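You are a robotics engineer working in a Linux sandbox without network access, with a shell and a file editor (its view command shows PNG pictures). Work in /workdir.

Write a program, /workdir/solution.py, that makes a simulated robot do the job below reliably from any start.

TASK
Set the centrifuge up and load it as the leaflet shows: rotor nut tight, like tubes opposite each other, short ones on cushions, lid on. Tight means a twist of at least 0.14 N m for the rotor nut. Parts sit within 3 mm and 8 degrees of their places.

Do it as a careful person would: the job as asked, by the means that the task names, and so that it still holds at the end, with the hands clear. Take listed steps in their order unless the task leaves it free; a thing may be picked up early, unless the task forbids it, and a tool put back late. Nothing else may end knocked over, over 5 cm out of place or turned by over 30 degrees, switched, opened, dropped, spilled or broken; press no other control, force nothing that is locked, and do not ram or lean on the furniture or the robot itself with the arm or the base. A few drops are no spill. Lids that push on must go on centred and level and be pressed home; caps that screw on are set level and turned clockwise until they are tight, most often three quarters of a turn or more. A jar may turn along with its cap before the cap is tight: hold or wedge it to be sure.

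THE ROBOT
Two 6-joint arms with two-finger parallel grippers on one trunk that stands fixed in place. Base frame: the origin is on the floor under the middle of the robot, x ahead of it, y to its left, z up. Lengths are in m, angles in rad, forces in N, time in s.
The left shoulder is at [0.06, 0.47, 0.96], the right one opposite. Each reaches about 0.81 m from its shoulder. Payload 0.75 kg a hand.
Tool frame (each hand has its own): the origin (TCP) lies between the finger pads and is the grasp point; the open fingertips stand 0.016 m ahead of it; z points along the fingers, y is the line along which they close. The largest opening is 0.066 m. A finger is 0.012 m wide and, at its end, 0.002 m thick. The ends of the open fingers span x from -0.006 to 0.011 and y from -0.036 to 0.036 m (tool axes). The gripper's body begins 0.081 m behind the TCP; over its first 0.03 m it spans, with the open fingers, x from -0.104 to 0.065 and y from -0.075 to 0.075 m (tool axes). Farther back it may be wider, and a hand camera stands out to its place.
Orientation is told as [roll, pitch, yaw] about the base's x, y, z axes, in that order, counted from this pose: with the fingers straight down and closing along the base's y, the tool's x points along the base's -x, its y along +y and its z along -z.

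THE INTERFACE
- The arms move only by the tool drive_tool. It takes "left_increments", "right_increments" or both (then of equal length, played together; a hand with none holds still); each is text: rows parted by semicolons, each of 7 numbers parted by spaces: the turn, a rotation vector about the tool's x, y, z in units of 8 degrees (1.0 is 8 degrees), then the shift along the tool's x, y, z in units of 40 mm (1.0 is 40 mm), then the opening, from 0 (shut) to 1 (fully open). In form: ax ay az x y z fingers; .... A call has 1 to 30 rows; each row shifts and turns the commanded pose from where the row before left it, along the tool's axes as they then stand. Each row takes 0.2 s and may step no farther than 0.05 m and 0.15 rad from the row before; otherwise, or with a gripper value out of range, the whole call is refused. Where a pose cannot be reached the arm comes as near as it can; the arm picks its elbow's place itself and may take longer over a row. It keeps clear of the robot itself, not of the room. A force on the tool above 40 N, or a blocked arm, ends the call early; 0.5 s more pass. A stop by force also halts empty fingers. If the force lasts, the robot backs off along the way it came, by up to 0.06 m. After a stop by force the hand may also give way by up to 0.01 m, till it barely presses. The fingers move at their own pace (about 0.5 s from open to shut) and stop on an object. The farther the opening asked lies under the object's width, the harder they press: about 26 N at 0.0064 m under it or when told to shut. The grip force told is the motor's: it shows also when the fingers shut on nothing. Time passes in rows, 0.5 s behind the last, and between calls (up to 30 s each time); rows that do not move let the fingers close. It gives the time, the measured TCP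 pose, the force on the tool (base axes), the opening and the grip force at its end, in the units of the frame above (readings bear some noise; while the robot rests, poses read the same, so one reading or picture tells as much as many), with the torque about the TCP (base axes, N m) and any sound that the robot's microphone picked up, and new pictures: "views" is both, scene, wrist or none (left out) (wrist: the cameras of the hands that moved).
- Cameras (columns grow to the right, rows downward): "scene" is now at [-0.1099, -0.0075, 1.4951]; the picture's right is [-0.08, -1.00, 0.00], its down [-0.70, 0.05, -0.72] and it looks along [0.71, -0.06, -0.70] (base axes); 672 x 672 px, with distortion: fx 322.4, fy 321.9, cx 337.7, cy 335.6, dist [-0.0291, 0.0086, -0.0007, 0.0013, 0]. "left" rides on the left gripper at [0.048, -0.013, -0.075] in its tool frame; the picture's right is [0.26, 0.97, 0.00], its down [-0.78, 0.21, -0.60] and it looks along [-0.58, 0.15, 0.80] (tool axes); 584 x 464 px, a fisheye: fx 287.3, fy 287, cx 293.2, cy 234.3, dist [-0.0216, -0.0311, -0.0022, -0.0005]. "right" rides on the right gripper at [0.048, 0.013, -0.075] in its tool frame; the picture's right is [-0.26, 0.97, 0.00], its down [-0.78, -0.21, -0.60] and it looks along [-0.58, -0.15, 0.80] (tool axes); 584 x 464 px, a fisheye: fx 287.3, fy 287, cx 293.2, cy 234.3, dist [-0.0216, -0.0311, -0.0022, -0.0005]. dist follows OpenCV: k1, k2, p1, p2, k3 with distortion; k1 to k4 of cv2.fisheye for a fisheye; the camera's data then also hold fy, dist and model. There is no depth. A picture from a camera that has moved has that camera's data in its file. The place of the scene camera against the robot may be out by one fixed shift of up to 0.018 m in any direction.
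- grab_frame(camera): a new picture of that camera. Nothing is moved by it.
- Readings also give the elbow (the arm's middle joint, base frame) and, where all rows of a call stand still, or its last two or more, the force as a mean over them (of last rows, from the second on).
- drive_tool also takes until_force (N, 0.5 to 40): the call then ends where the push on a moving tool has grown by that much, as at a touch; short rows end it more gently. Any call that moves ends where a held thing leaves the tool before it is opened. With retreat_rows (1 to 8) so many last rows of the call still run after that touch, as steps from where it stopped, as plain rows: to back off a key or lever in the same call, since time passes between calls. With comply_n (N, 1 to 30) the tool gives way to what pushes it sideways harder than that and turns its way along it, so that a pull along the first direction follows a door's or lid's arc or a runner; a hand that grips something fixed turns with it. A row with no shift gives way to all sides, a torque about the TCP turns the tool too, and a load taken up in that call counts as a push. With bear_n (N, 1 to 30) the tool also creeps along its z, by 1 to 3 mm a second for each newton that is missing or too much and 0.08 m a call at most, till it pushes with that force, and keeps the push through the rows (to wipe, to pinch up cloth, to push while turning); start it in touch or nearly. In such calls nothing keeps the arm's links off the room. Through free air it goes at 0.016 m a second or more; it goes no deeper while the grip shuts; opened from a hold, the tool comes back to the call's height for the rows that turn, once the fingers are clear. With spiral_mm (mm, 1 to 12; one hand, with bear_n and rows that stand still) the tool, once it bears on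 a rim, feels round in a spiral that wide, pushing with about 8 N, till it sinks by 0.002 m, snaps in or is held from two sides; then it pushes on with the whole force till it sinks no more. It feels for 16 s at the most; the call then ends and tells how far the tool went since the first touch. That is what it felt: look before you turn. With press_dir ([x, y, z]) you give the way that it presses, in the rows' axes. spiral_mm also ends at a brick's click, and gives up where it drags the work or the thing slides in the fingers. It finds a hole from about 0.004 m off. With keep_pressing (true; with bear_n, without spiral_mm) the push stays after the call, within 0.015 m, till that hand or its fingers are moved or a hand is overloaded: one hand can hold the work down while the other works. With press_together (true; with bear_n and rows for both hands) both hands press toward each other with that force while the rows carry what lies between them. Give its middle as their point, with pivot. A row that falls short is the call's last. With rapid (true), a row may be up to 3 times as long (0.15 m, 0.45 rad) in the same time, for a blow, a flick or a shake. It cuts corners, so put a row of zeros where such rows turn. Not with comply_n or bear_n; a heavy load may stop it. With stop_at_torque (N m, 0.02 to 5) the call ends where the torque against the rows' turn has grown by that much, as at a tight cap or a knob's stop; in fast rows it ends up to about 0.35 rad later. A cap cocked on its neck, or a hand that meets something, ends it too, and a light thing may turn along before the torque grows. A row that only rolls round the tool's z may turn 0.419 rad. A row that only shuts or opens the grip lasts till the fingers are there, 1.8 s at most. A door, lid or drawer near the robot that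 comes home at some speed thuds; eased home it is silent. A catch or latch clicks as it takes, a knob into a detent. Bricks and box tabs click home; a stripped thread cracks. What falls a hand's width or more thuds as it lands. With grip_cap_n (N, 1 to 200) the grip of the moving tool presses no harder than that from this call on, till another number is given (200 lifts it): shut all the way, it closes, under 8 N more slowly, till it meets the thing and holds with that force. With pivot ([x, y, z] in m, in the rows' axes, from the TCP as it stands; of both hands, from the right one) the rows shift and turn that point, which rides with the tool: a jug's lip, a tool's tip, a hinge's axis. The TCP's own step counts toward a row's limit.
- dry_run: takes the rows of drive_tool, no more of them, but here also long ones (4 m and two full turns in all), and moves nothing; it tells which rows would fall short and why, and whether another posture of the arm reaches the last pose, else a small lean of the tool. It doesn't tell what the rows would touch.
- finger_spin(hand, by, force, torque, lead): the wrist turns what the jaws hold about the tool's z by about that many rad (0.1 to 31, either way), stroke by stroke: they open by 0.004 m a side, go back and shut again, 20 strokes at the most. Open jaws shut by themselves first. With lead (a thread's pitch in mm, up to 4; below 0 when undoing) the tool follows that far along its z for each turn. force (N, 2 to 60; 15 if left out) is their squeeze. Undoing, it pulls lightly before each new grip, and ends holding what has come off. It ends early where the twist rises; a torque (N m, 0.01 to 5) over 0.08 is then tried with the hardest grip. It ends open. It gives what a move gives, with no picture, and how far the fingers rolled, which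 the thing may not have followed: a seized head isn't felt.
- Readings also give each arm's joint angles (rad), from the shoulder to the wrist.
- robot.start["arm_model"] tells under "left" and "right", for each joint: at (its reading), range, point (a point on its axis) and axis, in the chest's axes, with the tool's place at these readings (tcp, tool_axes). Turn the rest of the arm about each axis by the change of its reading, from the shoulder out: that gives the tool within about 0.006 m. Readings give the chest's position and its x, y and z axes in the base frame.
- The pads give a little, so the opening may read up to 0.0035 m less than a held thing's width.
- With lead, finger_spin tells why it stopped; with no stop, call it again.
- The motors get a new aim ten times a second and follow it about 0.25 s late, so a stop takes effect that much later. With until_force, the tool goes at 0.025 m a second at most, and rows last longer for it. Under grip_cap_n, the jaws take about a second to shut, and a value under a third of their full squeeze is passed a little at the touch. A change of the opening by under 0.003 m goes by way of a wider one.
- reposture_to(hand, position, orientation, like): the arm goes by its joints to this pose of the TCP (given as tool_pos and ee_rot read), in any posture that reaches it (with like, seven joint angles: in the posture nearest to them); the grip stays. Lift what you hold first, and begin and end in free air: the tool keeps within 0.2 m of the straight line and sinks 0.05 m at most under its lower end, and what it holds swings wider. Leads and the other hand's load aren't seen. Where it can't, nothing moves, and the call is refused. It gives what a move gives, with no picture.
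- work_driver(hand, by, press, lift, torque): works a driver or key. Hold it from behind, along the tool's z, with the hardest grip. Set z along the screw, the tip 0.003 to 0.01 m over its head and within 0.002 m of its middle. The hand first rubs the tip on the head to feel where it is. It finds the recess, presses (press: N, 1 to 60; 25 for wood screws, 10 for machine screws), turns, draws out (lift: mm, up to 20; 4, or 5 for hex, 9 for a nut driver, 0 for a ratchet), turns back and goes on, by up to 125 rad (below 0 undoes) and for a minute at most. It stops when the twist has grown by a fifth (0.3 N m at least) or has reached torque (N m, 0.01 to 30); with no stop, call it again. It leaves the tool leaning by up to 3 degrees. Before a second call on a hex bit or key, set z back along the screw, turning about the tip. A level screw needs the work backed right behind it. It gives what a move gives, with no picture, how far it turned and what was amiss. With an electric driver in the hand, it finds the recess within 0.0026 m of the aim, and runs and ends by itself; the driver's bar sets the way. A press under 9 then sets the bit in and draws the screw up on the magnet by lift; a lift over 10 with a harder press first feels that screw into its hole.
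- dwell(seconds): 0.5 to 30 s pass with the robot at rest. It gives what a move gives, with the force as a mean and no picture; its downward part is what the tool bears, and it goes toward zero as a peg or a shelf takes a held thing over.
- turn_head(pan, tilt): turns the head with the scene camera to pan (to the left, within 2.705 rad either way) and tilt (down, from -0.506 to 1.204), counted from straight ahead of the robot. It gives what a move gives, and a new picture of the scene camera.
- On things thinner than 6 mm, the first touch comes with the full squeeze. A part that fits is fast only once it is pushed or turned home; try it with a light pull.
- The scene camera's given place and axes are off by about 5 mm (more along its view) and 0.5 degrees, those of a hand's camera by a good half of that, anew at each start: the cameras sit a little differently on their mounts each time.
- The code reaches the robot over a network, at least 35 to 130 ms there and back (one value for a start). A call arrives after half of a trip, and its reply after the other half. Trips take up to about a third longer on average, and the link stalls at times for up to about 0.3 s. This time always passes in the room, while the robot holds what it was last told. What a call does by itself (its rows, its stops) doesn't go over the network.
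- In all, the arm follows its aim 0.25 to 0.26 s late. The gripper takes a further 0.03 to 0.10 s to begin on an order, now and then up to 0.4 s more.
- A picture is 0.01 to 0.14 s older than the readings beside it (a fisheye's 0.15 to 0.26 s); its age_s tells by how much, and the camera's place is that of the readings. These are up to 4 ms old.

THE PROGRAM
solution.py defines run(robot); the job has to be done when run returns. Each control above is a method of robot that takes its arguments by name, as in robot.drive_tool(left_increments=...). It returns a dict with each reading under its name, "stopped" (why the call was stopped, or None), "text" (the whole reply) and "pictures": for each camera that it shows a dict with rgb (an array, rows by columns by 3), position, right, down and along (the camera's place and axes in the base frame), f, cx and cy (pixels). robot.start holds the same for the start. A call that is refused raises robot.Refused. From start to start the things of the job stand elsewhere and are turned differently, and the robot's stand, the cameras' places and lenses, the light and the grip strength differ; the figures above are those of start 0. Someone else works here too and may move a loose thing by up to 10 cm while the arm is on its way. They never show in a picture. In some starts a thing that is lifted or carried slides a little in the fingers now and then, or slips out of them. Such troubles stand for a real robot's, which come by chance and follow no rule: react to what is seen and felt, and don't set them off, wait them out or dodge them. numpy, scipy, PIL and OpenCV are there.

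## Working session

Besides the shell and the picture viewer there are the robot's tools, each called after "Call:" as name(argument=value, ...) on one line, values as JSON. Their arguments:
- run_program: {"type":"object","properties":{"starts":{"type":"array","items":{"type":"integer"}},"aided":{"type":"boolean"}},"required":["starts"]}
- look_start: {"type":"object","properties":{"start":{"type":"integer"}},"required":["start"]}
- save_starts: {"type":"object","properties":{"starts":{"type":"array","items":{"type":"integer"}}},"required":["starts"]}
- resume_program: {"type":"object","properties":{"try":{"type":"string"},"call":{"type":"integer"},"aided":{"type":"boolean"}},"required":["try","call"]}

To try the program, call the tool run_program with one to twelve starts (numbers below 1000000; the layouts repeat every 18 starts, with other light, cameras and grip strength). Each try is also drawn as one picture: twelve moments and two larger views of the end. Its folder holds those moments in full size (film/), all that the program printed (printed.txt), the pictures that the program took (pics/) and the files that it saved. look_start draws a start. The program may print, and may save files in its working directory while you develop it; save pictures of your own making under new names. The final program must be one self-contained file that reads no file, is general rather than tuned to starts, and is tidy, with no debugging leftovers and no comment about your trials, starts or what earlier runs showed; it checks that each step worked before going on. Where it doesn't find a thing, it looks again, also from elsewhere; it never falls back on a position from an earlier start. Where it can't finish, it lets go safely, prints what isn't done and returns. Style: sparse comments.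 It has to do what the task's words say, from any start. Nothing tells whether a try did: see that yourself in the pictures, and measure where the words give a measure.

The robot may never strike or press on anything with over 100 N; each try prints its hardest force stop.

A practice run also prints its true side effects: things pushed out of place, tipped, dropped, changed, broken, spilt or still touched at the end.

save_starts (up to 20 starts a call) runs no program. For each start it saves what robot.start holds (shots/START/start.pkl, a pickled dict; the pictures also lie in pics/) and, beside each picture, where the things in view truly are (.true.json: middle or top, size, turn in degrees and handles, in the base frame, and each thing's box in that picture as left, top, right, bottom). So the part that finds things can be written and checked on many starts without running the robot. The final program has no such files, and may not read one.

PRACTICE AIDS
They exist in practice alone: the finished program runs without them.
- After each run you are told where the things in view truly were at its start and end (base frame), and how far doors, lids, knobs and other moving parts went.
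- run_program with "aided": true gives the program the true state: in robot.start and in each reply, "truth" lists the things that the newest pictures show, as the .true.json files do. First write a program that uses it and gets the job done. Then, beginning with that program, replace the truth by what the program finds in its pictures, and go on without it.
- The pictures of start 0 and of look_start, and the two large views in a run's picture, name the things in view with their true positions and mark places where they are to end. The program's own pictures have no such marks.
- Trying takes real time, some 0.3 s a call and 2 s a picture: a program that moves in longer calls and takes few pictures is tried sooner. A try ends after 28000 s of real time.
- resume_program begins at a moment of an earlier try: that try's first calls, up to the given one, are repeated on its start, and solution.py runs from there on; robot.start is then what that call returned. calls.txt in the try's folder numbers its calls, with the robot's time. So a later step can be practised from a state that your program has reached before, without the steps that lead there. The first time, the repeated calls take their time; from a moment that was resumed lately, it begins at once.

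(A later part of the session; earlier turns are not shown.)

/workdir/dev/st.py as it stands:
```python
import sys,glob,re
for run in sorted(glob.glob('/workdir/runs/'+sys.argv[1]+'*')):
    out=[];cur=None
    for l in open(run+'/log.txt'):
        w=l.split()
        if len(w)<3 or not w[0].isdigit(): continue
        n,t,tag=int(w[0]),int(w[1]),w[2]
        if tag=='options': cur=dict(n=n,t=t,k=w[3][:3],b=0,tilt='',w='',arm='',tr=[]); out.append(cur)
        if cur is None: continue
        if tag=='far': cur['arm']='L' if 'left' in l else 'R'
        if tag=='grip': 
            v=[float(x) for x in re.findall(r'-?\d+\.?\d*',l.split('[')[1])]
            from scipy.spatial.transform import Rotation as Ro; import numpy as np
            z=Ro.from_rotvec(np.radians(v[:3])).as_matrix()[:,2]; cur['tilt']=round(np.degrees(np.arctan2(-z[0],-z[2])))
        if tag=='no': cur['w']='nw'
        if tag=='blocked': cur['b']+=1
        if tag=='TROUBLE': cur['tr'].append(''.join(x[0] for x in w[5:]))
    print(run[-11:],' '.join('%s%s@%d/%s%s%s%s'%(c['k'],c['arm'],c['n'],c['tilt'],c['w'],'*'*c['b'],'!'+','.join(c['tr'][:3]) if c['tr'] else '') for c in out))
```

Call:
run_program(starts=[76,59,60,61,63,65,69,70,89,62], aided=true)

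```text
start 76: the program ran to its end; ended at 1270 s after 819 calls; force stops 0; side effects: none; picture: runs/032_start76/film.png
truly, at the start (base frame, m): centrifuge middle [0.415, 0.069, 0.794], turned -87.0 degrees; damper ring middle [0.4, 0.561, 0.745], turned -174.0 degrees; rotor middle [0.449, 0.376, 0.767], turned 175.0 degrees; tube sleeve middle [0.653, 0.302, 0.773], turned 148.0 degrees; yellow-capped tube middle [0.563, -0.148, 0.785], turned -89.0 degrees; tube sleeve middle [0.763, 0.432, 0.773], turned -41.0 degrees; purple-capped tube middle [0.565, -0.268, 0.785], turned -89.0 degrees; tube sleeve middle [0.639, 0.18, 0.773], turned -163.0 degrees; tube cushion middle [0.293, 0.425, 0.754], turned 20.0 degrees; short green-capped tube middle [0.627, -0.286, 0.771], turned 33.0 degrees; tube sleeve middle [0.651, -0.016, 0.773], turned 33.0 degrees; yellow-capped tube middle [0.564, -0.228, 0.785], turned -89.0 degrees; tube sleeve middle [0.269, 0.373, 0.773], turned -163.0 degrees; purple-capped tube middle [0.563, -0.188, 0.785], turned -89.0 degrees; tube sleeve middle [0.661, 0.356, 0.773], turned 130.0 degrees; tube cushion middle [0.469, 0.22, 0.75], turned -77.0 degrees
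truly, at the end (base frame, m): centrifuge middle [0.374, 0.071, 0.794], turned -84.0 degrees; rotor middle [0.399, 0.073, 0.815], turned 156.0 degrees; tube sleeve middle [0.451, 0.111, 0.806], turned 63.0 degrees; yellow-capped tube middle [0.406, 0.016, 0.816], turned -19.0 degrees; tube sleeve middle [0.392, 0.137, 0.806], turned -106.0 degrees; purple-capped tube middle [0.347, 0.096, 0.816], turned -144.0 degrees; tube sleeve middle [0.341, 0.099, 0.806], turned -172.0 degrees; short green-capped tube middle [0.442, 0.105, 0.824], turned 94.0 degrees; tube sleeve middle [0.407, 0.01, 0.806], turned 64.0 degrees; yellow-capped tube middle [0.393, 0.13, 0.815], turned -27.0 degrees; tube sleeve middle [0.458, 0.048, 0.806], turned -59.0 degrees; purple-capped tube middle [0.452, 0.051, 0.815], turned -27.0 degrees; tube sleeve middle [0.348, 0.035, 0.806], turned 132.0 degrees; short green-capped tube middle [0.357, 0.042, 0.824], turned -87.0 degrees; centrifuge lid middle [0.4, 0.073, 0.864], turned 23.0 degrees; rotor nut middle [0.399, 0.073, 0.841], turned -3.0 degrees

start 59: the program ran to its end; ended at 1235 s after 776 calls; force stops 0; side effects: none; picture: runs/032_start59/film.png
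truly, at the start (base frame, m): centrifuge middle [0.423, -0.047, 0.794], turned -87.0 degrees; damper ring middle [0.66, 0.316, 0.745], turned -91.0 degrees; rotor middle [0.387, 0.403, 0.765], turned -29.0 degrees; tube sleeve middle [0.424, 0.187, 0.777], turned -139.0 degrees; yellow-capped tube middle [0.563, -0.255, 0.785], turned -90.0 degrees; tube sleeve middle [0.682, 0.45, 0.773], turned 142.0 degrees; purple-capped tube middle [0.563, -0.375, 0.785], turned -90.0 degrees; tube sleeve middle [0.268, 0.255, 0.773], turned 107.0 degrees; tube cushion middle [0.55, 0.395, 0.75], turned -23.0 degrees; short green-capped tube middle [0.718, -0.274, 0.771], turned 65.0 degrees; tube sleeve middle [0.607, 0.328, 0.773], turned -42.0 degrees; yellow-capped tube middle [0.563, -0.335, 0.785], turned -90.0 degrees; tube sleeve middle [0.635, 0.205, 0.773], turned 32.0 degrees; purple-capped tube middle [0.563, -0.295, 0.785], turned -90.0 degrees; tube sleeve middle [0.622, -0.063, 0.773], turned -21.0 degrees; tube cushion middle [0.52, 0.176, 0.754], turned 75.0 degrees
truly, at the end (base frame, m): centrifuge middle [0.403, -0.043, 0.794], turned -85.0 degrees; rotor middle [0.428, -0.041, 0.815], turned 152.0 degrees; tube sleeve middle [0.485, -0.07, 0.806], turned -119.0 degrees; yellow-capped tube middle [0.431, -0.098, 0.816], turned -101.0 degrees; tube sleeve middle [0.482, -0.007, 0.806], turned 84.0 degrees; purple-capped tube middle [0.479, -0.067, 0.815], turned 8.0 degrees; tube sleeve middle [0.425, 0.023, 0.806], turned -175.0 degrees; short green-capped tube middle [0.384, -0.069, 0.824], turned 103.0 degrees; tube sleeve middle [0.431, -0.105, 0.806], turned -131.0 degrees; yellow-capped tube middle [0.426, 0.016, 0.815], turned -145.0 degrees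; tube sleeve middle [0.374, -0.075, 0.806], turned 55.0 degrees; purple-capped tube middle [0.377, -0.014, 0.815], turned -80.0 degrees; tube sleeve middle [0.371, -0.011, 0.806], turned -83.0 degrees; short green-capped tube middle [0.472, -0.013, 0.824], turned -119.0 degrees; centrifuge lid middle [0.429, -0.039, 0.864], turned -65.0 degrees; rotor nut middle [0.428, -0.041, 0.841], turned 91.0 degrees

start 60: the program ran to its end; ended at 1219 s after 811 calls; force stops 0; side effects: none; picture: runs/032_start60/film.png
truly, at the start (base frame, m): centrifuge middle [0.407, 0.069, 0.794], turned -89.0 degrees; damper ring middle [0.617, 0.248, 0.745], turned 155.0 degrees; rotor middle [0.443, 0.407, 0.767], turned -173.0 degrees; tube sleeve middle [0.6, 0.521, 0.773], turned -1.0 degrees; yellow-capped tube middle [0.569, -0.154, 0.785], turned -94.0 degrees; tube sleeve middle [0.628, 0.178, 0.773], turned -138.0 degrees; purple-capped tube middle [0.561, -0.274, 0.785], turned -94.0 degrees; tube sleeve middle [0.327, 0.465, 0.777], turned 172.0 degrees; tube cushion middle [0.315, 0.264, 0.754], turned 110.0 degrees; short green-capped tube middle [0.504, -0.401, 0.771], turned -90.0 degrees; tube sleeve middle [0.27, 0.366, 0.773], turned 76.0 degrees; yellow-capped tube middle [0.564, -0.234, 0.785], turned -94.0 degrees; tube sleeve middle [0.267, 0.309, 0.773], turned 91.0 degrees; purple-capped tube middle [0.567, -0.194, 0.785], turned -94.0 degrees; tube sleeve middle [0.643, 0.359, 0.773], turned -51.0 degrees; tube cushion middle [0.437, 0.55, 0.75], turned 106.0 degrees
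truly, at the end (base frame, m): centrifuge middle [0.407, 0.07, 0.794], turned -89.0 degrees; rotor middle [0.432, 0.07, 0.815], turned 150.0 degrees; tube sleeve middle [0.488, 0.101, 0.806], turned -132.0 degrees; yellow-capped tube middle [0.432, 0.127, 0.815], turned -71.0 degrees; tube sleeve middle [0.377, 0.102, 0.806], turned -150.0 degrees; purple-capped tube middle [0.482, 0.041, 0.816], turned -88.0 degrees; tube sleeve middle [0.432, 0.006, 0.806], turned 110.0 degrees; short green-capped tube middle [0.478, 0.095, 0.824], turned -56.0 degrees; tube sleeve middle [0.377, 0.038, 0.806], turned -129.0 degrees; yellow-capped tube middle [0.432, 0.013, 0.815], turned -133.0 degrees; tube sleeve middle [0.487, 0.037, 0.806], turned -99.0 degrees; purple-capped tube middle [0.383, 0.099, 0.815], turned -44.0 degrees; tube sleeve middle [0.433, 0.134, 0.806], turned -113.0 degrees; short green-capped tube middle [0.387, 0.044, 0.824], turned -82.0 degrees; centrifuge lid middle [0.432, 0.069, 0.864], turned 28.0 degrees; rotor nut middle [0.432, 0.07, 0.841], turned 104.0 degrees

start 61: the program ran to its end; ended at 1178 s after 793 calls; force stops 0; side effects: none; picture: runs/032_start61/film.png
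truly, at the start (base frame, m): centrifuge middle [0.418, 0.011, 0.794], turned -92.0 degrees; damper ring middle [0.258, 0.35, 0.745], turned 110.0 degrees; rotor middle [0.44, 0.335, 0.767], turned -90.0 degrees; tube sleeve middle [0.338, 0.477, 0.773], turned -174.0 degrees; yellow-capped tube middle [0.563, -0.205, 0.785], turned -90.0 degrees; tube sleeve middle [0.672, 0.315, 0.773], turned 0.0 degrees; purple-capped tube middle [0.563, -0.325, 0.785], turned -90.0 degrees; tube sleeve middle [0.616, 0.045, 0.773], turned -65.0 degrees; tube cushion middle [0.633, 0.296, 0.75], turned -47.0 degrees; short green-capped tube middle [0.657, -0.074, 0.771], turned -44.0 degrees; tube sleeve middle [0.604, 0.416, 0.773], turned 31.0 degrees; yellow-capped tube middle [0.563, -0.285, 0.785], turned -90.0 degrees; tube sleeve middle [0.417, 0.215, 0.777], turned -115.0 degrees; purple-capped tube middle [0.563, -0.245, 0.785], turned -90.0 degrees; tube sleeve middle [0.563, 0.205, 0.777], turned -90.0 degrees; tube cushion middle [0.647, 0.378, 0.75], turned 141.0 degrees
truly, at the end (base frame, m): centrifuge middle [0.4, 0.012, 0.794], turned -92.0 degrees; rotor middle [0.425, 0.011, 0.815], turned 148.0 degrees; tube sleeve middle [0.427, 0.075, 0.806], turned 32.0 degrees; yellow-capped tube middle [0.423, -0.046, 0.816], turned -1.0 degrees; tube sleeve middle [0.369, -0.019, 0.806], turned -1.0 degrees; purple-capped tube middle [0.376, 0.042, 0.816], turned -110.0 degrees; tube sleeve middle [0.371, 0.045, 0.806], turned -57.0 degrees; short green-capped tube middle [0.379, -0.014, 0.824], turned -39.0 degrees; tube sleeve middle [0.423, -0.053, 0.806], turned 75.0 degrees; yellow-capped tube middle [0.427, 0.069, 0.815], turned -52.0 degrees; tube sleeve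 middle [0.479, -0.023, 0.806], turned -117.0 degrees; purple-capped tube middle [0.474, -0.019, 0.815], turned -52.0 degrees; tube sleeve middle [0.481, 0.041, 0.806], turned -176.0 degrees; short green-capped tube middle [0.471, 0.036, 0.824], turned -66.0 degrees; centrifuge lid middle [0.426, 0.011, 0.864], turned -92.0 degrees; rotor nut middle [0.425, 0.011, 0.841], turned 175.0 degrees

start 63: the program ran to its end; ended at 1461 s after 969 calls; force stops 0; side effects: none; picture: runs/032_start63/film.png
truly, at the start (base frame, m): centrifuge middle [0.405, -0.142, 0.794], turned -87.0 degrees; damper ring middle [0.628, -0.034, 0.745], turned -59.0 degrees; rotor middle [0.44, 0.185, 0.767], turned -90.0 degrees; tube sleeve middle [0.34, 0.075, 0.777], turned -112.0 degrees; yellow-capped tube middle [0.563, -0.355, 0.785], turned -90.0 degrees; tube sleeve middle [0.294, 0.131, 0.777], turned 135.0 degrees; purple-capped tube middle [0.563, -0.475, 0.785], turned -90.0 degrees; tube sleeve middle [0.632, 0.066, 0.773], turned 5.0 degrees; tube cushion middle [0.457, 0.329, 0.75], turned -71.0 degrees; short green-capped tube middle [0.66, -0.263, 0.771], turned -81.0 degrees; tube sleeve middle [0.406, 0.333, 0.773], turned -55.0 degrees; yellow-capped tube middle [0.563, -0.435, 0.785], turned -90.0 degrees; tube sleeve middle [0.497, 0.371, 0.773], turned 81.0 degrees; purple-capped tube middle [0.563, -0.395, 0.785], turned -90.0 degrees; tube sleeve middle [0.489, 0.02, 0.773], turned -132.0 degrees; tube cushion middle [0.434, 0.054, 0.754], turned 163.0 degrees
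truly, at the end (base frame, m): centrifuge middle [0.376, -0.144, 0.794], turned -84.0 degrees; rotor middle [0.401, -0.142, 0.815], turned -28.0 degrees; tube sleeve middle [0.458, -0.171, 0.806], turned -57.0 degrees; yellow-capped tube middle [0.35, -0.115, 0.815], turned -87.0 degrees; tube sleeve middle [0.404, -0.206, 0.806], turned 130.0 degrees; purple-capped tube middle [0.352, -0.172, 0.816], turned -47.0 degrees; tube sleeve middle [0.347, -0.176, 0.806], turned 46.0 degrees; short green-capped tube middle [0.403, -0.194, 0.824], turned -28.0 degrees; tube sleeve middle [0.344, -0.112, 0.806], turned 166.0 degrees; yellow-capped tube middle [0.452, -0.168, 0.815], turned 24.0 degrees; tube sleeve middle [0.398, -0.078, 0.806], turned 128.0 degrees; purple-capped tube middle [0.449, -0.111, 0.815], turned 82.0 degrees; tube sleeve middle [0.455, -0.107, 0.806], turned -129.0 degrees; short green-capped tube middle [0.398, -0.089, 0.824], turned -50.0 degrees; centrifuge lid middle [0.402, -0.141, 0.864], turned -52.0 degrees; rotor nut middle [0.401, -0.141, 0.841], turned -114.0 degrees
the sleeve is not where it was

start 65: the program ran to its end; ended at 1257 s after 867 calls; force stops 0; side effects: none; picture: runs/032_start65/film.png
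truly, at the start (base frame, m): centrifuge middle [0.45, 0.056, 0.794], turned -90.0 degrees; damper ring middle [0.7, 0.437, 0.745], turned 109.0 degrees; rotor middle [0.44, 0.385, 0.767], turned -90.0 degrees; tube sleeve middle [0.265, 0.337, 0.773], turned 113.0 degrees; yellow-capped tube middle [0.563, -0.155, 0.785], turned -90.0 degrees; tube sleeve middle [0.308, 0.46, 0.777], turned -46.0 degrees; purple-capped tube middle [0.563, -0.275, 0.785], turned -90.0 degrees; tube sleeve middle [0.358, 0.495, 0.773], turned 143.0 degrees; tube cushion middle [0.309, 0.377, 0.754], turned 8.0 degrees; short green-capped tube middle [0.656, 0.075, 0.771], turned -55.0 degrees; tube sleeve middle [0.625, 0.242, 0.773], turned 108.0 degrees; yellow-capped tube middle [0.563, -0.235, 0.785], turned -90.0 degrees; tube sleeve middle [0.472, 0.216, 0.773], turned 102.0 degrees; purple-capped tube middle [0.563, -0.195, 0.785], turned -90.0 degrees; tube sleeve middle [0.668, -0.048, 0.773], turned -170.0 degrees; tube cushion middle [0.29, 0.254, 0.754], turned -140.0 degrees
truly, at the end (base frame, m): centrifuge middle [0.427, 0.056, 0.794], turned -93.0 degrees; rotor middle [0.451, 0.054, 0.815], turned -152.0 degrees; tube sleeve middle [0.453, 0.118, 0.806], turned -179.0 degrees; yellow-capped tube middle [0.453, 0.112, 0.815], turned -39.0 degrees; tube sleeve middle [0.395, 0.024, 0.806], turned -170.0 degrees; purple-capped tube middle [0.5, 0.024, 0.815], turned -82.0 degrees; tube sleeve middle [0.505, 0.021, 0.806], turned -50.0 degrees; short green-capped tube middle [0.405, 0.03, 0.824], turned -84.0 degrees; tube sleeve middle [0.507, 0.085, 0.806], turned 6.0 degrees; yellow-capped tube middle [0.449, -0.003, 0.815], turned -123.0 degrees; tube sleeve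 middle [0.449, -0.01, 0.806], turned -174.0 degrees; purple-capped tube middle [0.403, 0.085, 0.815], turned -106.0 degrees; tube sleeve middle [0.397, 0.088, 0.806], turned 135.0 degrees; short green-capped tube middle [0.497, 0.079, 0.824], turned 13.0 degrees; centrifuge lid middle [0.453, 0.054, 0.864], turned 43.0 degrees; rotor nut middle [0.451, 0.054, 0.841], turned -117.0 degrees

start 69: the program ran to its end; ended at 1331 s after 908 calls; force stops 0; side effects: none; picture: runs/032_start69/film.png
truly, at the start (base frame, m): centrifuge middle [0.435, -0.025, 0.794], turned -90.0 degrees; rotor middle [0.372, 0.443, 0.763], turned 87.0 degrees; tube sleeve middle [0.531, 0.208, 0.777], turned -44.0 degrees; yellow-capped tube middle [0.562, -0.25, 0.785], turned -94.0 degrees; tube sleeve middle [0.626, 0.262, 0.773], turned -144.0 degrees; purple-capped tube middle [0.553, -0.37, 0.785], turned -94.0 degrees; tube sleeve middle [0.704, 0.32, 0.773], turned -127.0 degrees; tube cushion middle [0.652, 0.351, 0.75], turned 92.0 degrees; short green-capped tube middle [0.642, -0.108, 0.771], turned -151.0 degrees; tube sleeve middle [0.627, 0.086, 0.773], turned 40.0 degrees; yellow-capped tube middle [0.556, -0.33, 0.785], turned -94.0 degrees; tube sleeve middle [0.485, 0.238, 0.777], turned -98.0 degrees; purple-capped tube middle [0.559, -0.29, 0.785], turned -94.0 degrees; tube sleeve middle [0.363, 0.145, 0.777], turned 69.0 degrees; tube cushion middle [0.311, 0.164, 0.754], turned 154.0 degrees; short green-capped tube middle [0.637, -0.348, 0.771], turned 9.0 degrees
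truly, at the end (base frame, m): centrifuge middle [0.411, -0.024, 0.794], turned -85.0 degrees; rotor middle [0.436, -0.022, 0.815], turned 93.0 degrees; tube sleeve middle [0.493, -0.051, 0.806], turned -47.0 degrees; yellow-capped tube middle [0.439, -0.08, 0.816], turned -125.0 degrees; tube sleeve middle [0.49, 0.013, 0.806], turned 140.0 degrees; purple-capped tube middle [0.487, -0.048, 0.815], turned 8.0 degrees; tube sleeve middle [0.383, -0.056, 0.806], turned -131.0 degrees; short green-capped tube middle [0.393, -0.05, 0.824], turned -165.0 degrees; tube sleeve middle [0.379, 0.008, 0.806], turned 42.0 degrees; yellow-capped tube middle [0.433, 0.036, 0.815], turned -151.0 degrees; tube sleeve middle [0.433, 0.042, 0.806], turned 147.0 degrees; purple-capped tube middle [0.385, 0.005, 0.816], turned -96.0 degrees; tube sleeve middle [0.44, -0.086, 0.806], turned 24.0 degrees; short green-capped tube middle [0.48, 0.007, 0.824], turned 173.0 degrees; centrifuge lid middle [0.437, -0.02, 0.864], turned 4.0 degrees; rotor nut middle [0.436, -0.021, 0.841], turned -166.0 degrees
the rotor nut is not where it was

start 70: the program ran to its end; ended at 456 s after 249 calls; force stops 0; side effects: none; picture: runs/032_start70/film.png
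truly, at the start (base frame, m): centrifuge middle [0.416, -0.026, 0.794], turned -90.0 degrees; rotor middle [0.433, 0.278, 0.767], turned -89.0 degrees; tube sleeve middle [0.611, 0.205, 0.773], turned 176.0 degrees; yellow-capped tube middle [0.556, -0.258, 0.785], turned -89.0 degrees; tube sleeve middle [0.436, 0.42, 0.773], turned 149.0 degrees; purple-capped tube middle [0.557, -0.378, 0.785], turned -89.0 degrees; tube sleeve middle [0.312, 0.277, 0.777], turned -172.0 degrees; tube cushion middle [0.514, 0.428, 0.75], turned -73.0 degrees; short green-capped tube middle [0.646, -0.02, 0.771], turned 173.0 degrees; tube sleeve middle [0.631, 0.404, 0.773], turned -80.0 degrees; yellow-capped tube middle [0.557, -0.338, 0.785], turned -89.0 degrees; tube sleeve middle [0.694, 0.337, 0.773], turned -54.0 degrees; purple-capped tube middle [0.557, -0.298, 0.785], turned -89.0 degrees; tube sleeve middle [0.629, 0.122, 0.773], turned 99.0 degrees; tube cushion middle [0.559, 0.458, 0.75], turned -168.0 degrees; short green-capped tube middle [0.602, -0.194, 0.771], turned 132.0 degrees
truly, at the end (base frame, m): centrifuge middle [0.334, -0.029, 0.791], turned -86.0 degrees; damper ring middle [0.462, 0.499, 0.745], turned -119.0 degrees; rotor middle [0.433, 0.278, 0.767], turned -89.0 degrees; tube sleeve middle [0.611, 0.205, 0.773], turned 176.0 degrees; yellow-capped tube middle [0.556, -0.258, 0.785], turned -89.0 degrees; tube sleeve middle [0.436, 0.42, 0.773], turned 149.0 degrees; purple-capped tube middle [0.557, -0.378, 0.785], turned -89.0 degrees; tube sleeve middle [0.312, 0.277, 0.777], turned -172.0 degrees; tube cushion middle [0.514, 0.428, 0.75], turned -73.0 degrees; short green-capped tube middle [0.527, -0.523, 0.771], turned 53.0 degrees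; tube sleeve middle [0.631, 0.404, 0.773], turned -80.0 degrees; yellow-capped tube middle [0.557, -0.338, 0.785], turned -89.0 degrees; tube sleeve middle [0.694, 0.337, 0.773], turned -54.0 degrees; purple-capped tube middle [0.557, -0.298, 0.785], turned -89.0 degrees; tube sleeve middle [0.629, 0.122, 0.773], turned 99.0 degrees; tube cushion middle [0.559, 0.458, 0.75], turned -168.0 degrees
Not done: making room behind the centrifuge too many tries

start 89: the program ran to its end; ended at 1654 s after 1153 calls; force stops 0; side effects: none; picture: runs/032_start89/film.png
truly, at the start (base frame, m): centrifuge middle [0.417, 0.075, 0.794], turned -96.0 degrees; damper ring middle [0.593, 0.521, 0.745], turned 25.0 degrees; rotor middle [0.44, 0.385, 0.767], turned -90.0 degrees; tube sleeve middle [0.66, 0.289, 0.773], turned -49.0 degrees; yellow-capped tube middle [0.563, -0.155, 0.785], turned -90.0 degrees; tube sleeve middle [0.458, 0.552, 0.773], turned -35.0 degrees; purple-capped tube middle [0.563, -0.275, 0.785], turned -90.0 degrees; tube sleeve middle [0.389, 0.514, 0.773], turned -158.0 degrees; tube cushion middle [0.481, 0.281, 0.754], turned -105.0 degrees; short green-capped tube middle [0.645, 0.197, 0.771], turned 132.0 degrees; tube sleeve middle [0.637, 0.39, 0.773], turned 86.0 degrees; yellow-capped tube middle [0.563, -0.235, 0.785], turned -90.0 degrees; tube sleeve middle [0.325, 0.26, 0.777], turned -95.0 degrees; purple-capped tube middle [0.563, -0.195, 0.785], turned -90.0 degrees; tube sleeve middle [0.658, -0.009, 0.773], turned 109.0 degrees; tube cushion middle [0.259, 0.263, 0.75], turned -95.0 degrees
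truly, at the end (base frame, m): centrifuge middle [0.386, 0.081, 0.794], turned -94.0 degrees; rotor middle [0.411, 0.079, 0.815], turned -156.0 degrees; tube sleeve middle [0.36, 0.117, 0.806], turned -93.0 degrees; yellow-capped tube middle [0.405, 0.022, 0.815], turned -24.0 degrees; tube sleeve middle [0.353, 0.053, 0.806], turned -40.0 degrees; purple-capped tube middle [0.457, 0.045, 0.815], turned 46.0 degrees; tube sleeve middle [0.47, 0.104, 0.806], turned -23.0 degrees; short green-capped tube middle [0.363, 0.058, 0.824], turned 138.0 degrees; tube sleeve middle [0.418, 0.142, 0.806], turned 23.0 degrees; yellow-capped tube middle [0.417, 0.136, 0.815], turned -43.0 degrees; tube sleeve middle [0.404, 0.015, 0.806], turned -9.0 degrees; purple-capped tube middle [0.365, 0.113, 0.815], turned -72.0 degrees; tube sleeve middle [0.462, 0.041, 0.806], turned 167.0 degrees; short green-capped tube middle [0.459, 0.099, 0.824], turned 114.0 degrees; centrifuge lid middle [0.412, 0.078, 0.864], turned 85.0 degrees; rotor nut middle [0.411, 0.079, 0.841], turned -64.0 degrees
the lid would not go in
the lid would not go in

start 62: the program ran to its end; ended at 701 s after 533 calls; force stops 1, the hardest at 40 N; side effects: none; picture: runs/032_start62/film.png
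truly, at the start (base frame, m): centrifuge middle [0.423, -0.015, 0.794], turned -87.0 degrees; damper ring middle [0.565, 0.503, 0.745], turned -7.0 degrees; rotor middle [0.44, 0.285, 0.767], turned -90.0 degrees; tube sleeve middle [0.651, 0.138, 0.773], turned -103.0 degrees; yellow-capped tube middle [0.555, -0.228, 0.785], turned -87.0 degrees; tube sleeve middle [0.439, 0.149, 0.777], turned -8.0 degrees; purple-capped tube middle [0.56, -0.348, 0.785], turned -87.0 degrees; tube sleeve middle [0.537, 0.169, 0.777], turned 119.0 degrees; tube cushion middle [0.261, 0.22, 0.75], turned 29.0 degrees; short green-capped tube middle [0.541, -0.549, 0.771], turned -114.0 degrees; tube sleeve middle [0.616, 0.192, 0.773], turned 167.0 degrees; yellow-capped tube middle [0.559, -0.308, 0.785], turned -87.0 degrees; tube sleeve middle [0.607, 0.33, 0.773], turned -85.0 degrees; purple-capped tube middle [0.557, -0.268, 0.785], turned -87.0 degrees; tube sleeve middle [0.517, 0.433, 0.773], turned 31.0 degrees; short green-capped tube middle [0.62, -0.164, 0.771], turned 143.0 degrees
truly, at the end (base frame, m): centrifuge middle [0.423, -0.015, 0.794], turned -87.0 degrees; damper ring middle [0.565, 0.503, 0.745], turned -7.0 degrees; rotor middle [0.451, 0.278, 0.767], turned -92.0 degrees; tube sleeve middle [0.651, 0.138, 0.773], turned -103.0 degrees; yellow-capped tube middle [0.555, -0.228, 0.785], turned -87.0 degrees; tube sleeve middle [0.444, 0.141, 0.777], turned -10.0 degrees; purple-capped tube middle [0.56, -0.348, 0.785], turned -87.0 degrees; tube sleeve middle [0.543, 0.158, 0.777], turned 116.0 degrees; tube cushion middle [0.261, 0.22, 0.75], turned 29.0 degrees; short green-capped tube middle [0.541, -0.549, 0.771], turned -114.0 degrees;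 tube sleeve middle [0.616, 0.192, 0.773], turned 167.0 degrees; yellow-capped tube middle [0.559, -0.308, 0.785], turned -87.0 degrees; tube sleeve middle [0.674, 0.344, 0.75], turned -36.0 degrees; purple-capped tube middle [0.557, -0.268, 0.785], turned -87.0 degrees; tube sleeve middle [0.517, 0.433, 0.773], turned 31.0 degrees; tube cushion middle [0.577, 0.262, 0.754], turned -147.0 degrees
```

```bash
cd /workdir; python3 dev/st.py 032; grep -h "DEPTH\|RESULT\|STOP\| in w\| shut \|start w\| cup " runs/032_start62/log.txt | cut -c1-220 | head -150
```

```text
032_start59 damL@85/20 rotL@122/25 rotL@156/25 sleL@299/15 sleL@331/15 sleL@362/35 sleL@395/35 sleL@427/45 sleR@456/45 cusL@490/20 cusL@517/20 purR@542/20 yelR@573/20 purR@604/25 greR@635/20 yelR@665/35 greR@696/40 lidR@726/10
032_start60 damL@58/15 rotL@94/5 rotL@130/0 sleL@294/25 sleL@334/20 sleL@369/30 sleL@413/20 sleL@450/20 sleL@486/10 cusL@520/10 cusL@547/10 yelR@574/20 greR@605/15 purR@635/35 purR@666/40 greR@699/55 yelR@731/55 lidR@762/30
032_start61 damL@83/-5 rotL@121/15 rotL@155/15 sleL@303/20 sleL@333/30 sleL@364/20 sleL@397/10 sleL@427/35 sleL@459/45 cusL@490/10 cusL@518/15 yelR@544/10 purR@575/30 purR@606/30 greR@638/25 yelR@669/45* greR@720/45 lidR@749/20
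032_start62 
032_start63 damR@171/-5 rotL@207/40 rotR@241/10 sleR@383/25*** sleR@480/30 sleL@520/50 sleL@553/50 sleL@585/65 sleL@617/!inwiw sleL@621/65 cusL@655/60 cusL@680/10 cusR@702/10 purR@730/20 yelR@762/20 yelR@793/20 greR@825/30 greR@857/25 purR@888/15 lidR@920/-5
032_start65 damL@150/20 rotL@188/10 rotL@223/-5* sleL@385/25 sleL@419/15 sleL@450/20 sleL@484/10 sleL@516/30 sleR@546/60 cusL@577/10 cusL@607/10 greL@642/25 greR@670/15 yelR@699/20 purR@730/40 purR@762/35 yelR@792/55 lidR@823/35
032_start69 damR@169/10 rotL@207/25 rotL@241/25!ninwiw rotL@249/20 sleL@406/15 sleL@437/15 sleL@469/30 sleL@501/35 sleL@533/45* sleL@592/50 cusL@627/20 cusL@654/20 purR@681/20 yelR@712/20 purR@744/25 greR@774/15 yelR@803/35 greR@835/45 lidR@863/15
032_start70 
032_start76 damL@88/0 rotL@125/0 rotL@161/0 sleL@302/25 sleL@332/25 sleL@363/30 sleL@394/15 sleL@435/40 sleR@467/50 cusL@502/10 cusL@529/15* greR@590/15 yelR@621/15 purR@654/30 purR@686/35 yelR@717/50 greR@747/55 lidR@776/30
032_start89 damL@178/5 rotL@219/0 rotL@254/0 sleL@397/25 sleL@434/25 sleL@471/10 sleL@506/10 sleL@537/20 sleR@569/40* cusL@628/10 cusL@656/10 greL@683/30 yelR@715/15 greR@748/15 purR@777/30 purR@808/40 yelR@843/60 lidR@875/30*****!wngi lidR@995/30*****!wngi lidR@1110/30
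 62  275 cup 0.75 [-0.3 -0.7 -0. ] [567.  310.9 740. ] [([0.565, 0.275, 0.754], 0, [0.744, 0.764])]
 66  278 start w 23.3 [-0.7  0.1  1. ] [-7.8  2.8  1.4]
 67  283 DEPTH w 23 f 5 23.3 [ 1.8  0.1 -1. ] [-3.   0.2  6.5]
 68  288 DEPTH w 23 f 12 23.3 [ 4.  -0.4 -1.2] [-7.3  2.4 11.7]
 69  292 DEPTH w 23 f 24 23.2 [ 8.6 -2.  -1.1] [-9.2  2.9 24.5]
 72  297 cup 0.61 [ 0.3 -0.4 -0. ] [567.2 310.5 740. ] [([0.566, 0.275, 0.754], 0, [0.744, 0.764])]
 76  302 start w 16.6 [0.2 0.  2.8] [ 2.  -0.1  2. ]
 77  306 DEPTH w 16 f 5 16.6 [ 0.5  0.6 -0.7] [-1.3  0.8  5. ]
 78  309 DEPTH w 16 f 12 16.5 [ 2.5  0.4 -1. ] [-2.7  0.1 11.5]
 79  314 DEPTH w 16 f 24 16.6 [ 5.5 -0.3 -1.2] [-5.4  1.8 27.6]
 82  321 cup 0.83 [ 0.9  0.1 -0. ] [568.1 310.6 740. ] [([0.566, 0.275, 0.754], 0, [0.744, 0.764])]
 86  325 start w 14.3 [0.3 0.5 1.8] [ 1.2 -0.2  1.7]
 87  329 DEPTH w 14 f 5 14.3 [ 0.9 -0.5 -1. ] [-0.9 -0.4  4.6]
 88  334 DEPTH w 14 f 12 14.3 [ 2.5 -1.  -0.9] [-2.7  1.1  8.8]
 89  339 DEPTH w 14 f 24 14.4 [ 5.8 -2.2 -1.3] [-11.1   3.3  21.8]
 93  346 cup 0.87 [ 0.1 -0.1 -0. ] [568.3 310.5 740. ] [([0.566, 0.275, 0.754], 0, [0.744, 0.764])]
 98  351 start w 11.8 [ 0.2 -0.6  1.2] [ 7.3 -2.2 -1.3]
 99  355 DEPTH w 12 f 5 11.8 [ 8.8 -3.3 -1.3] [-1.2  0.6 15.3]
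100  359 DEPTH w 12 f 12 11.9 [ 9.6 -4.  -1. ] [-2.   1.3 16.3]
101  364 DEPTH w 12 f 24 11.6 [12.5 -5.3 -1.1] [-9.4  2.8 23.7]
104  369 cup 0.91 [ 0.4 -0.2 -0. ] [568.7 310.3 740. ] [([0.567, 0.275, 0.754], 0, [0.744, 0.764])]
108  373 start w 5.8 [-0.5 -0.   1.8] [-4.7  2.   0.9]
109  378 DEPTH w 6 f 5 5.6 [ 1.7 -0.2 -6.5] [-8.1  2.1  5.3]
110  383 DEPTH w 6 f 12 5.6 [ 2.3 -0.7 -7.4] [-9.3  2.5 13.5]
111  388 DEPTH w 6 f 24 5.3 [ 3.5 -0.9 -8.7] [-15.4   4.8  27. ]
114  392 cup 0.94 [ 2.5 -0.7 -0. ] [571.1 309.7 740. ] [([0.569, 0.274, 0.754], 0, [0.744, 0.764])]
118  397 start w 0.0 [-0.6  0.   2.1] [-6.3  1.7  0.5]
119  400 DEPTH w 0 f 5 0.0 [  0.8  -0.1 -11.9] [-4.9  1.6 11.6]
120  405 DEPTH w 0 f 12 0.0 [  0.4  -0.3 -13.5] [-12.5   2.8  13.8]
121  410 DEPTH w 0 f 24 0.0 [  3.   -1.4 -14.6] [-22.1   5.7  24.5]
125  419 cup 0.74 [ 2.4 -0.3 -0. ] [573.6 309.4 740. ] [([0.571, 0.274, 0.754], 0, [0.744, 0.764])]
130  428 cup 0.78 [-1.1 -0.5 -0. ] [572.  269.1 740. ] [([0.571, 0.274, 0.754], 0, [0.744, 0.764])]
134  432 start w 15.2 [0.1 0.5 1.6] [-5.6  2.3  0.7]
135  437 in w 15.0 f 10 15.1 [ 5.7 -0.6 -1. ] [-6.7  2.1 11.8]
137  445 shut 0.3 [ 5.3 -2.6 -1.2] [-5.6  1.  12.2]
141  452 RESULT A w 15.0 f 10 cap 200 shut 0.3 lifted 0.3 [([0.571, 0.274, 0.754], 0, [0.744, 0.764])]
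144  457 cup 0.91 [ 0.2  0.4 -0. ] [572.2 269.5 740. ] [([0.571, 0.274, 0.754], 0, [0.744, 0.764])]
149  462 start w 14.0 [0.1 0.  1.1] [ 7.2 -4.2 -2.2]
150  466 in w 14.0 f 10 14.1 [ 6.3 -2.2 -1.1] [-3.9  0.6 11.8]
152  474 shut 0.0 [ 8.   0.7 -1.3] [-1.4  1.5 12.2]
156  481 RESULT A w 14.0 f 10 cap 200 shut 0.0 lifted 0.0 [([0.571, 0.274, 0.754], 0, [0.744, 0.764])]
159  485 cup 0.86 [ 0.6 -0.1 -0. ] [572.9 269.4 740. ] [([0.571, 0.274, 0.754], 0, [0.744, 0.764])]
164  490 start w 15.0 [-0.3 -0.3  1.4] [-4.5  1.6  0.5]
165  495 in w 15.0 f 18 15.1 [ 4.8 -1.4 -0.9] [-9.6  3.9 18.9]
167  503 shut 0.0 [ 7.4  4.4 -1.3] [-12.7   7.5  18.5]
171  511 RESULT A w 15.0 f 18 cap 200 shut 0.0 lifted 0.0 [([0.572, 0.273, 0.754], 0, [0.744, 0.764])]
174  515 cup 0.82 [ 0.4 -0.8 -0. ] [573.2 268.6 740. ] [([0.572, 0.273, 0.754], 0, [0.744, 0.764])]
178  519 start w 14.0 [0.1 0.1 2. ] [ 1.  -0.1  1.8]
179  523 in w 14.0 f 18 14.0 [ 3.9 -1.  -1.2] [-3.4 -0.4 21.2]
181  532 shut 0.0 [ 6.2  4.7 -1.2] [-3.3  1.7 18.4]
185  539 RESULT A w 14.0 f 18 cap 200 shut 0.0 lifted 0.0 [([0.572, 0.273, 0.754], 0, [0.744, 0.764])]
188  543 cup 0.91 [ 0.7 -0.2 -0. ] [574.  268.4 740. ] [([0.572, 0.273, 0.754], 0, [0.744, 0.764])]
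192  547 start w 13.2 [0.2 0.2 1.2] [-2.4  0.3  1.3]
193  552 in w 13.0 f 18 13.2 [ 3.7 -1.  -1.2] [-3.7  2.3 19.8]
195  559 shut 0.1 [ 4.3 -0.2 -5.5] [-3.7  1.7 19.4]
199  565 RESULT A w 13.0 f 18 cap 200 shut 0.1 lifted 0.1 [([0.573, 0.272, 0.754], 0, [0.744, 0.764])]
202  569 cup 0.83 [ 0.1 -0.6 -0. ] [574.1 267.9 740. ] [([0.573, 0.272, 0.754], 0, [0.744, 0.764])]
206  573 start w 16.2 [ 0.2 -0.4  2.8] [-7.   3.   0.1]
207  577 in w 16.0 f 26 15.9 [ 8.5 -4.7 -1.2] [-13.3   5.4  27.1]
209  584 shut 0.0 [  7.9 -12.6  -1.3] [-18.    5.1  29.2]
213  589 RESULT A w 16.0 f 26 cap 200 shut 0.0 lifted 0.0 [([0.574, 0.272, 0.754], 0, [0.744, 0.764])]
216  593 cup 0.89 [ 0.9 -0.1 -0. ] [575.  267.7 740. ] [([0.574, 0.272, 0.754], 0, [0.744, 0.764])]
220  596 start w 15.1 [-0.3 -0.1  2.2] [ 0.1 -0.6  1.3]
221  601 in w 14.5 f 26 15.2 [ 5.9 -1.5 -1.1] [-8.1  2.7 26.5]
223  607 shut 0.0 [ 8.9  4.  -1.4] [-8.8  5.7 27.4]
227  613 RESULT A w 14.5 f 26 cap 200 shut 0.0 lifted 0.0 [([0.575, 0.271, 0.754], 0, [0.744, 0.764])]
230  618 cup 0.61 [ 0.3 -0.4 -0. ] [575.3 267.3 740. ] [([0.575, 0.271, 0.754], 0, [0.744, 0.764])]
235  622 start w 14.2 [0.8 0.2 2.6] [0.7 0.6 1.2]
236  626 in w 13.5 f 26 14.3 [ 5.1 -2.2 -1.2] [-11.8   5.4  27.6]
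238  631 STOP stopped in row 7 (left hand): the force on the tool passed its limit at 40 N (the readings are from after the stop); the commanded pose is now the measured one
238  631 shut 0.2 [ 7.4 -0.5 -1.3] [ 0.5 -0.2  5.6]
242  637 RESULT A w 13.5 f 26 cap 200 shut 0.2 lifted 0.2 [([0.575, 0.271, 0.754], 0, [0.744, 0.764])]
245  641 cup 0.89 [ 0.7 -0.1 -0. ] [576.  267.2 740. ] [([0.575, 0.271, 0.754], 0, [0.744, 0.764])]
250  645 start w 14.9 [-0.3  0.4  0.7] [-1.2 -0.1  1.1]
251  650 in w 15.0 f 18 14.9 [ 5.   0.2 -1.1] [ 0.7 -1.3 19.4]
253  658 shut 0.2 [ 7.2  6.8 -1.2] [-1.2  3.7 19.8]
257  664 RESULT A w 15.0 f 18 cap 8 shut 0.2 lifted 0.2 [([0.576, 0.271, 0.754], 0, [0.744, 0.764])]
260  668 cup 0.89 [ 0.3 -0.3 -0. ] [576.3 266.9 740. ] [([0.576, 0.271, 0.754], 0, [0.744, 0.764])]
264  672 start w 13.7 [-0.  -0.5  1.5] [-3.1  0.6  0.3]
265  678 in w 14.0 f 26 14.1 [ 6.5 -1.6 -1.3] [-5.8  1.7 29.2]
267  687 shut 0.0 [ 9.3  5.1 -1.6] [-10.7   7.2  32.7]
271  694 RESULT A w 14.0 f 26 cap 8 shut 0.0 lifted 0.0 [([0.576, 0.27, 0.754], 0, [0.744, 0.764])]
274  698 cup 0.88 [ 1.  -0.5 -0. ] [577.3 266.4 740. ] [([0.576, 0.27, 0.754], 0, [0.744, 0.764])]
278  701 start w 16.9 [-0.2 -0.2  2.9] [ 1.9 -0.3  1.7]
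279  706 in w 17.0 f 18 17.3 [ 3.5 -1.3 -1.1] [-4.9  2.  19.9]
281  713 shut 0.0 [ 5.5  3.5 -1.2] [-6.1  5.  19.5]
285  719 RESULT A w 17.0 f 18 cap 200 shut 0.0 lifted 0.0 [([0.577, 0.27, 0.754], 0, [0.744, 0.764])]
288  723 cup 0.74 [-0.4 -0.  -0. ] [576.9 266.3 740. ] [([0.577, 0.27, 0.754], 0, [0.744, 0.764])]
292  727 start w 18.8 [-0.4  0.5  2.4] [-8.   3.4  0.2]
293  732 in w 19.0 f 18 18.9 [ 5.6 -3.1 -1.2] [-11.    4.8  20.3]
295  740 shut 0.0 [  4.2 -10.9  -1.3] [-3.6 -1.6 19.4]
299  746 RESULT A w 19.0 f 18 cap 12 shut 0.0 lifted 0.0 [([0.577, 0.27, 0.754], 0, [0.744, 0.764])]
302  750 cup 0.85 [ 1.2 -0.5 -0. ] [578.2 265.8 740. ] [([0.577, 0.27, 0.754], 0, [0.744, 0.764])]
319  780 shut 0.0 [ 2.9  0.8 -0.9] [ 3.5 -1.4  0.7]
334  800 RESULT B 28 cap 8 shut 0.0 lifted 0.0 [([0.578, 0.27, 0.754], 0, [0.744, 0.764])]
337  803 cup 0.94 [ 0.1 -0.  -0. ] [578.3 265.8 740. ] [([0.578, 0.27, 0.754], 0, [0.744, 0.764])]
351  827 STOP stopped in row 4 (left hand): the held thing left the tool; the commanded pose is now the measured one
351  827 shut 0.3 [-0.3 -1.8 -1.1] [ 1.6 -2.6  1.8]
366  844 RESULT B -28 cap 8 shut 0.3 lifted 0.3 [([0.577, 0.269, 0.754], 0, [0.744, 0.764])]
369  849 cup 0.85 [-0.3 -0.7 -0. ] [578.  265.1 740. ] [([0.577, 0.269, 0.754], 0, [0.744, 0.764])]
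385  885 shut 0.0 [ 4.3  1.6 -1. ] [ 8.8 -3.2  3. ]
400  911 RESULT B 28 cap 25 shut 0.0 lifted 0.0 [([0.578, 0.268, 0.754], 0, [0.744, 0.764])]
403  916 cup 0.66 [ 0.2 -0.7 -0. ] [578.2 264.4 740. ] [([0.578, 0.268, 0.754], 0, [0.744, 0.764])]
417  945 shut 0.0 [ 0.2 -4.1  4.5] [ 5.7 -0.3  1.8]
432  969 RESULT B -28 cap 25 shut 0.0 lifted 0.0 [([0.577, 0.262, 0.754], 0, [0.744, 0.764])]
435  974 cup 0.31 [ 2.9 -2.3  0. ] [581.1 262.  740. ] [([0.577, 0.262, 0.754], 0, [0.744, 0.764])]
450 1003 shut 0.1 [ 2.9  3.7 -0.9] [-2.2  0.9  0.2]
465 1025 RESULT B 15 cap 4 shut 0.1 lifted 0.1 [([0.577, 0.262, 0.754], 0, [0.744, 0.764])]
468 1030 cup 0.26 [ 0.9 -0.6 -0. ] [582.  261.4 740. ] [([0.577, 0.262, 0.754], 0, [0.744, 0.764])]
484 1058 shut 0.0 [-1.4 -5.9 -0.9] [ 1.6 -0.7  3.3]
499 1079 RESULT B -15 cap 8 shut 0.0 lifted 0.0 [([0.576, 0.262, 0.754], 0, [0.744, 0.764])]
502 1084 cup 0.33 [-0.3 -1.1 -0. ] [581.7 260.3 740. ] [([0.576, 0.262, 0.754], 0, [0.744, 0.764])]
515 1113 shut 0.0 [ 1.4 -1.9 -1.1] [ 0.4 -0.6  0.7]
530 1135 RESULT B 0 cap 8 shut 0.0 lifted 0.0 [([0.577, 0.262, 0.754], 0, [0.744, 0.764])]
533 1140 cup 0.34 [ 1.2 -2.2 -0. ] [582.9 258.  740. ] [([0.577, 0.262, 0.754], 0, [0.744, 0.764])]
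```

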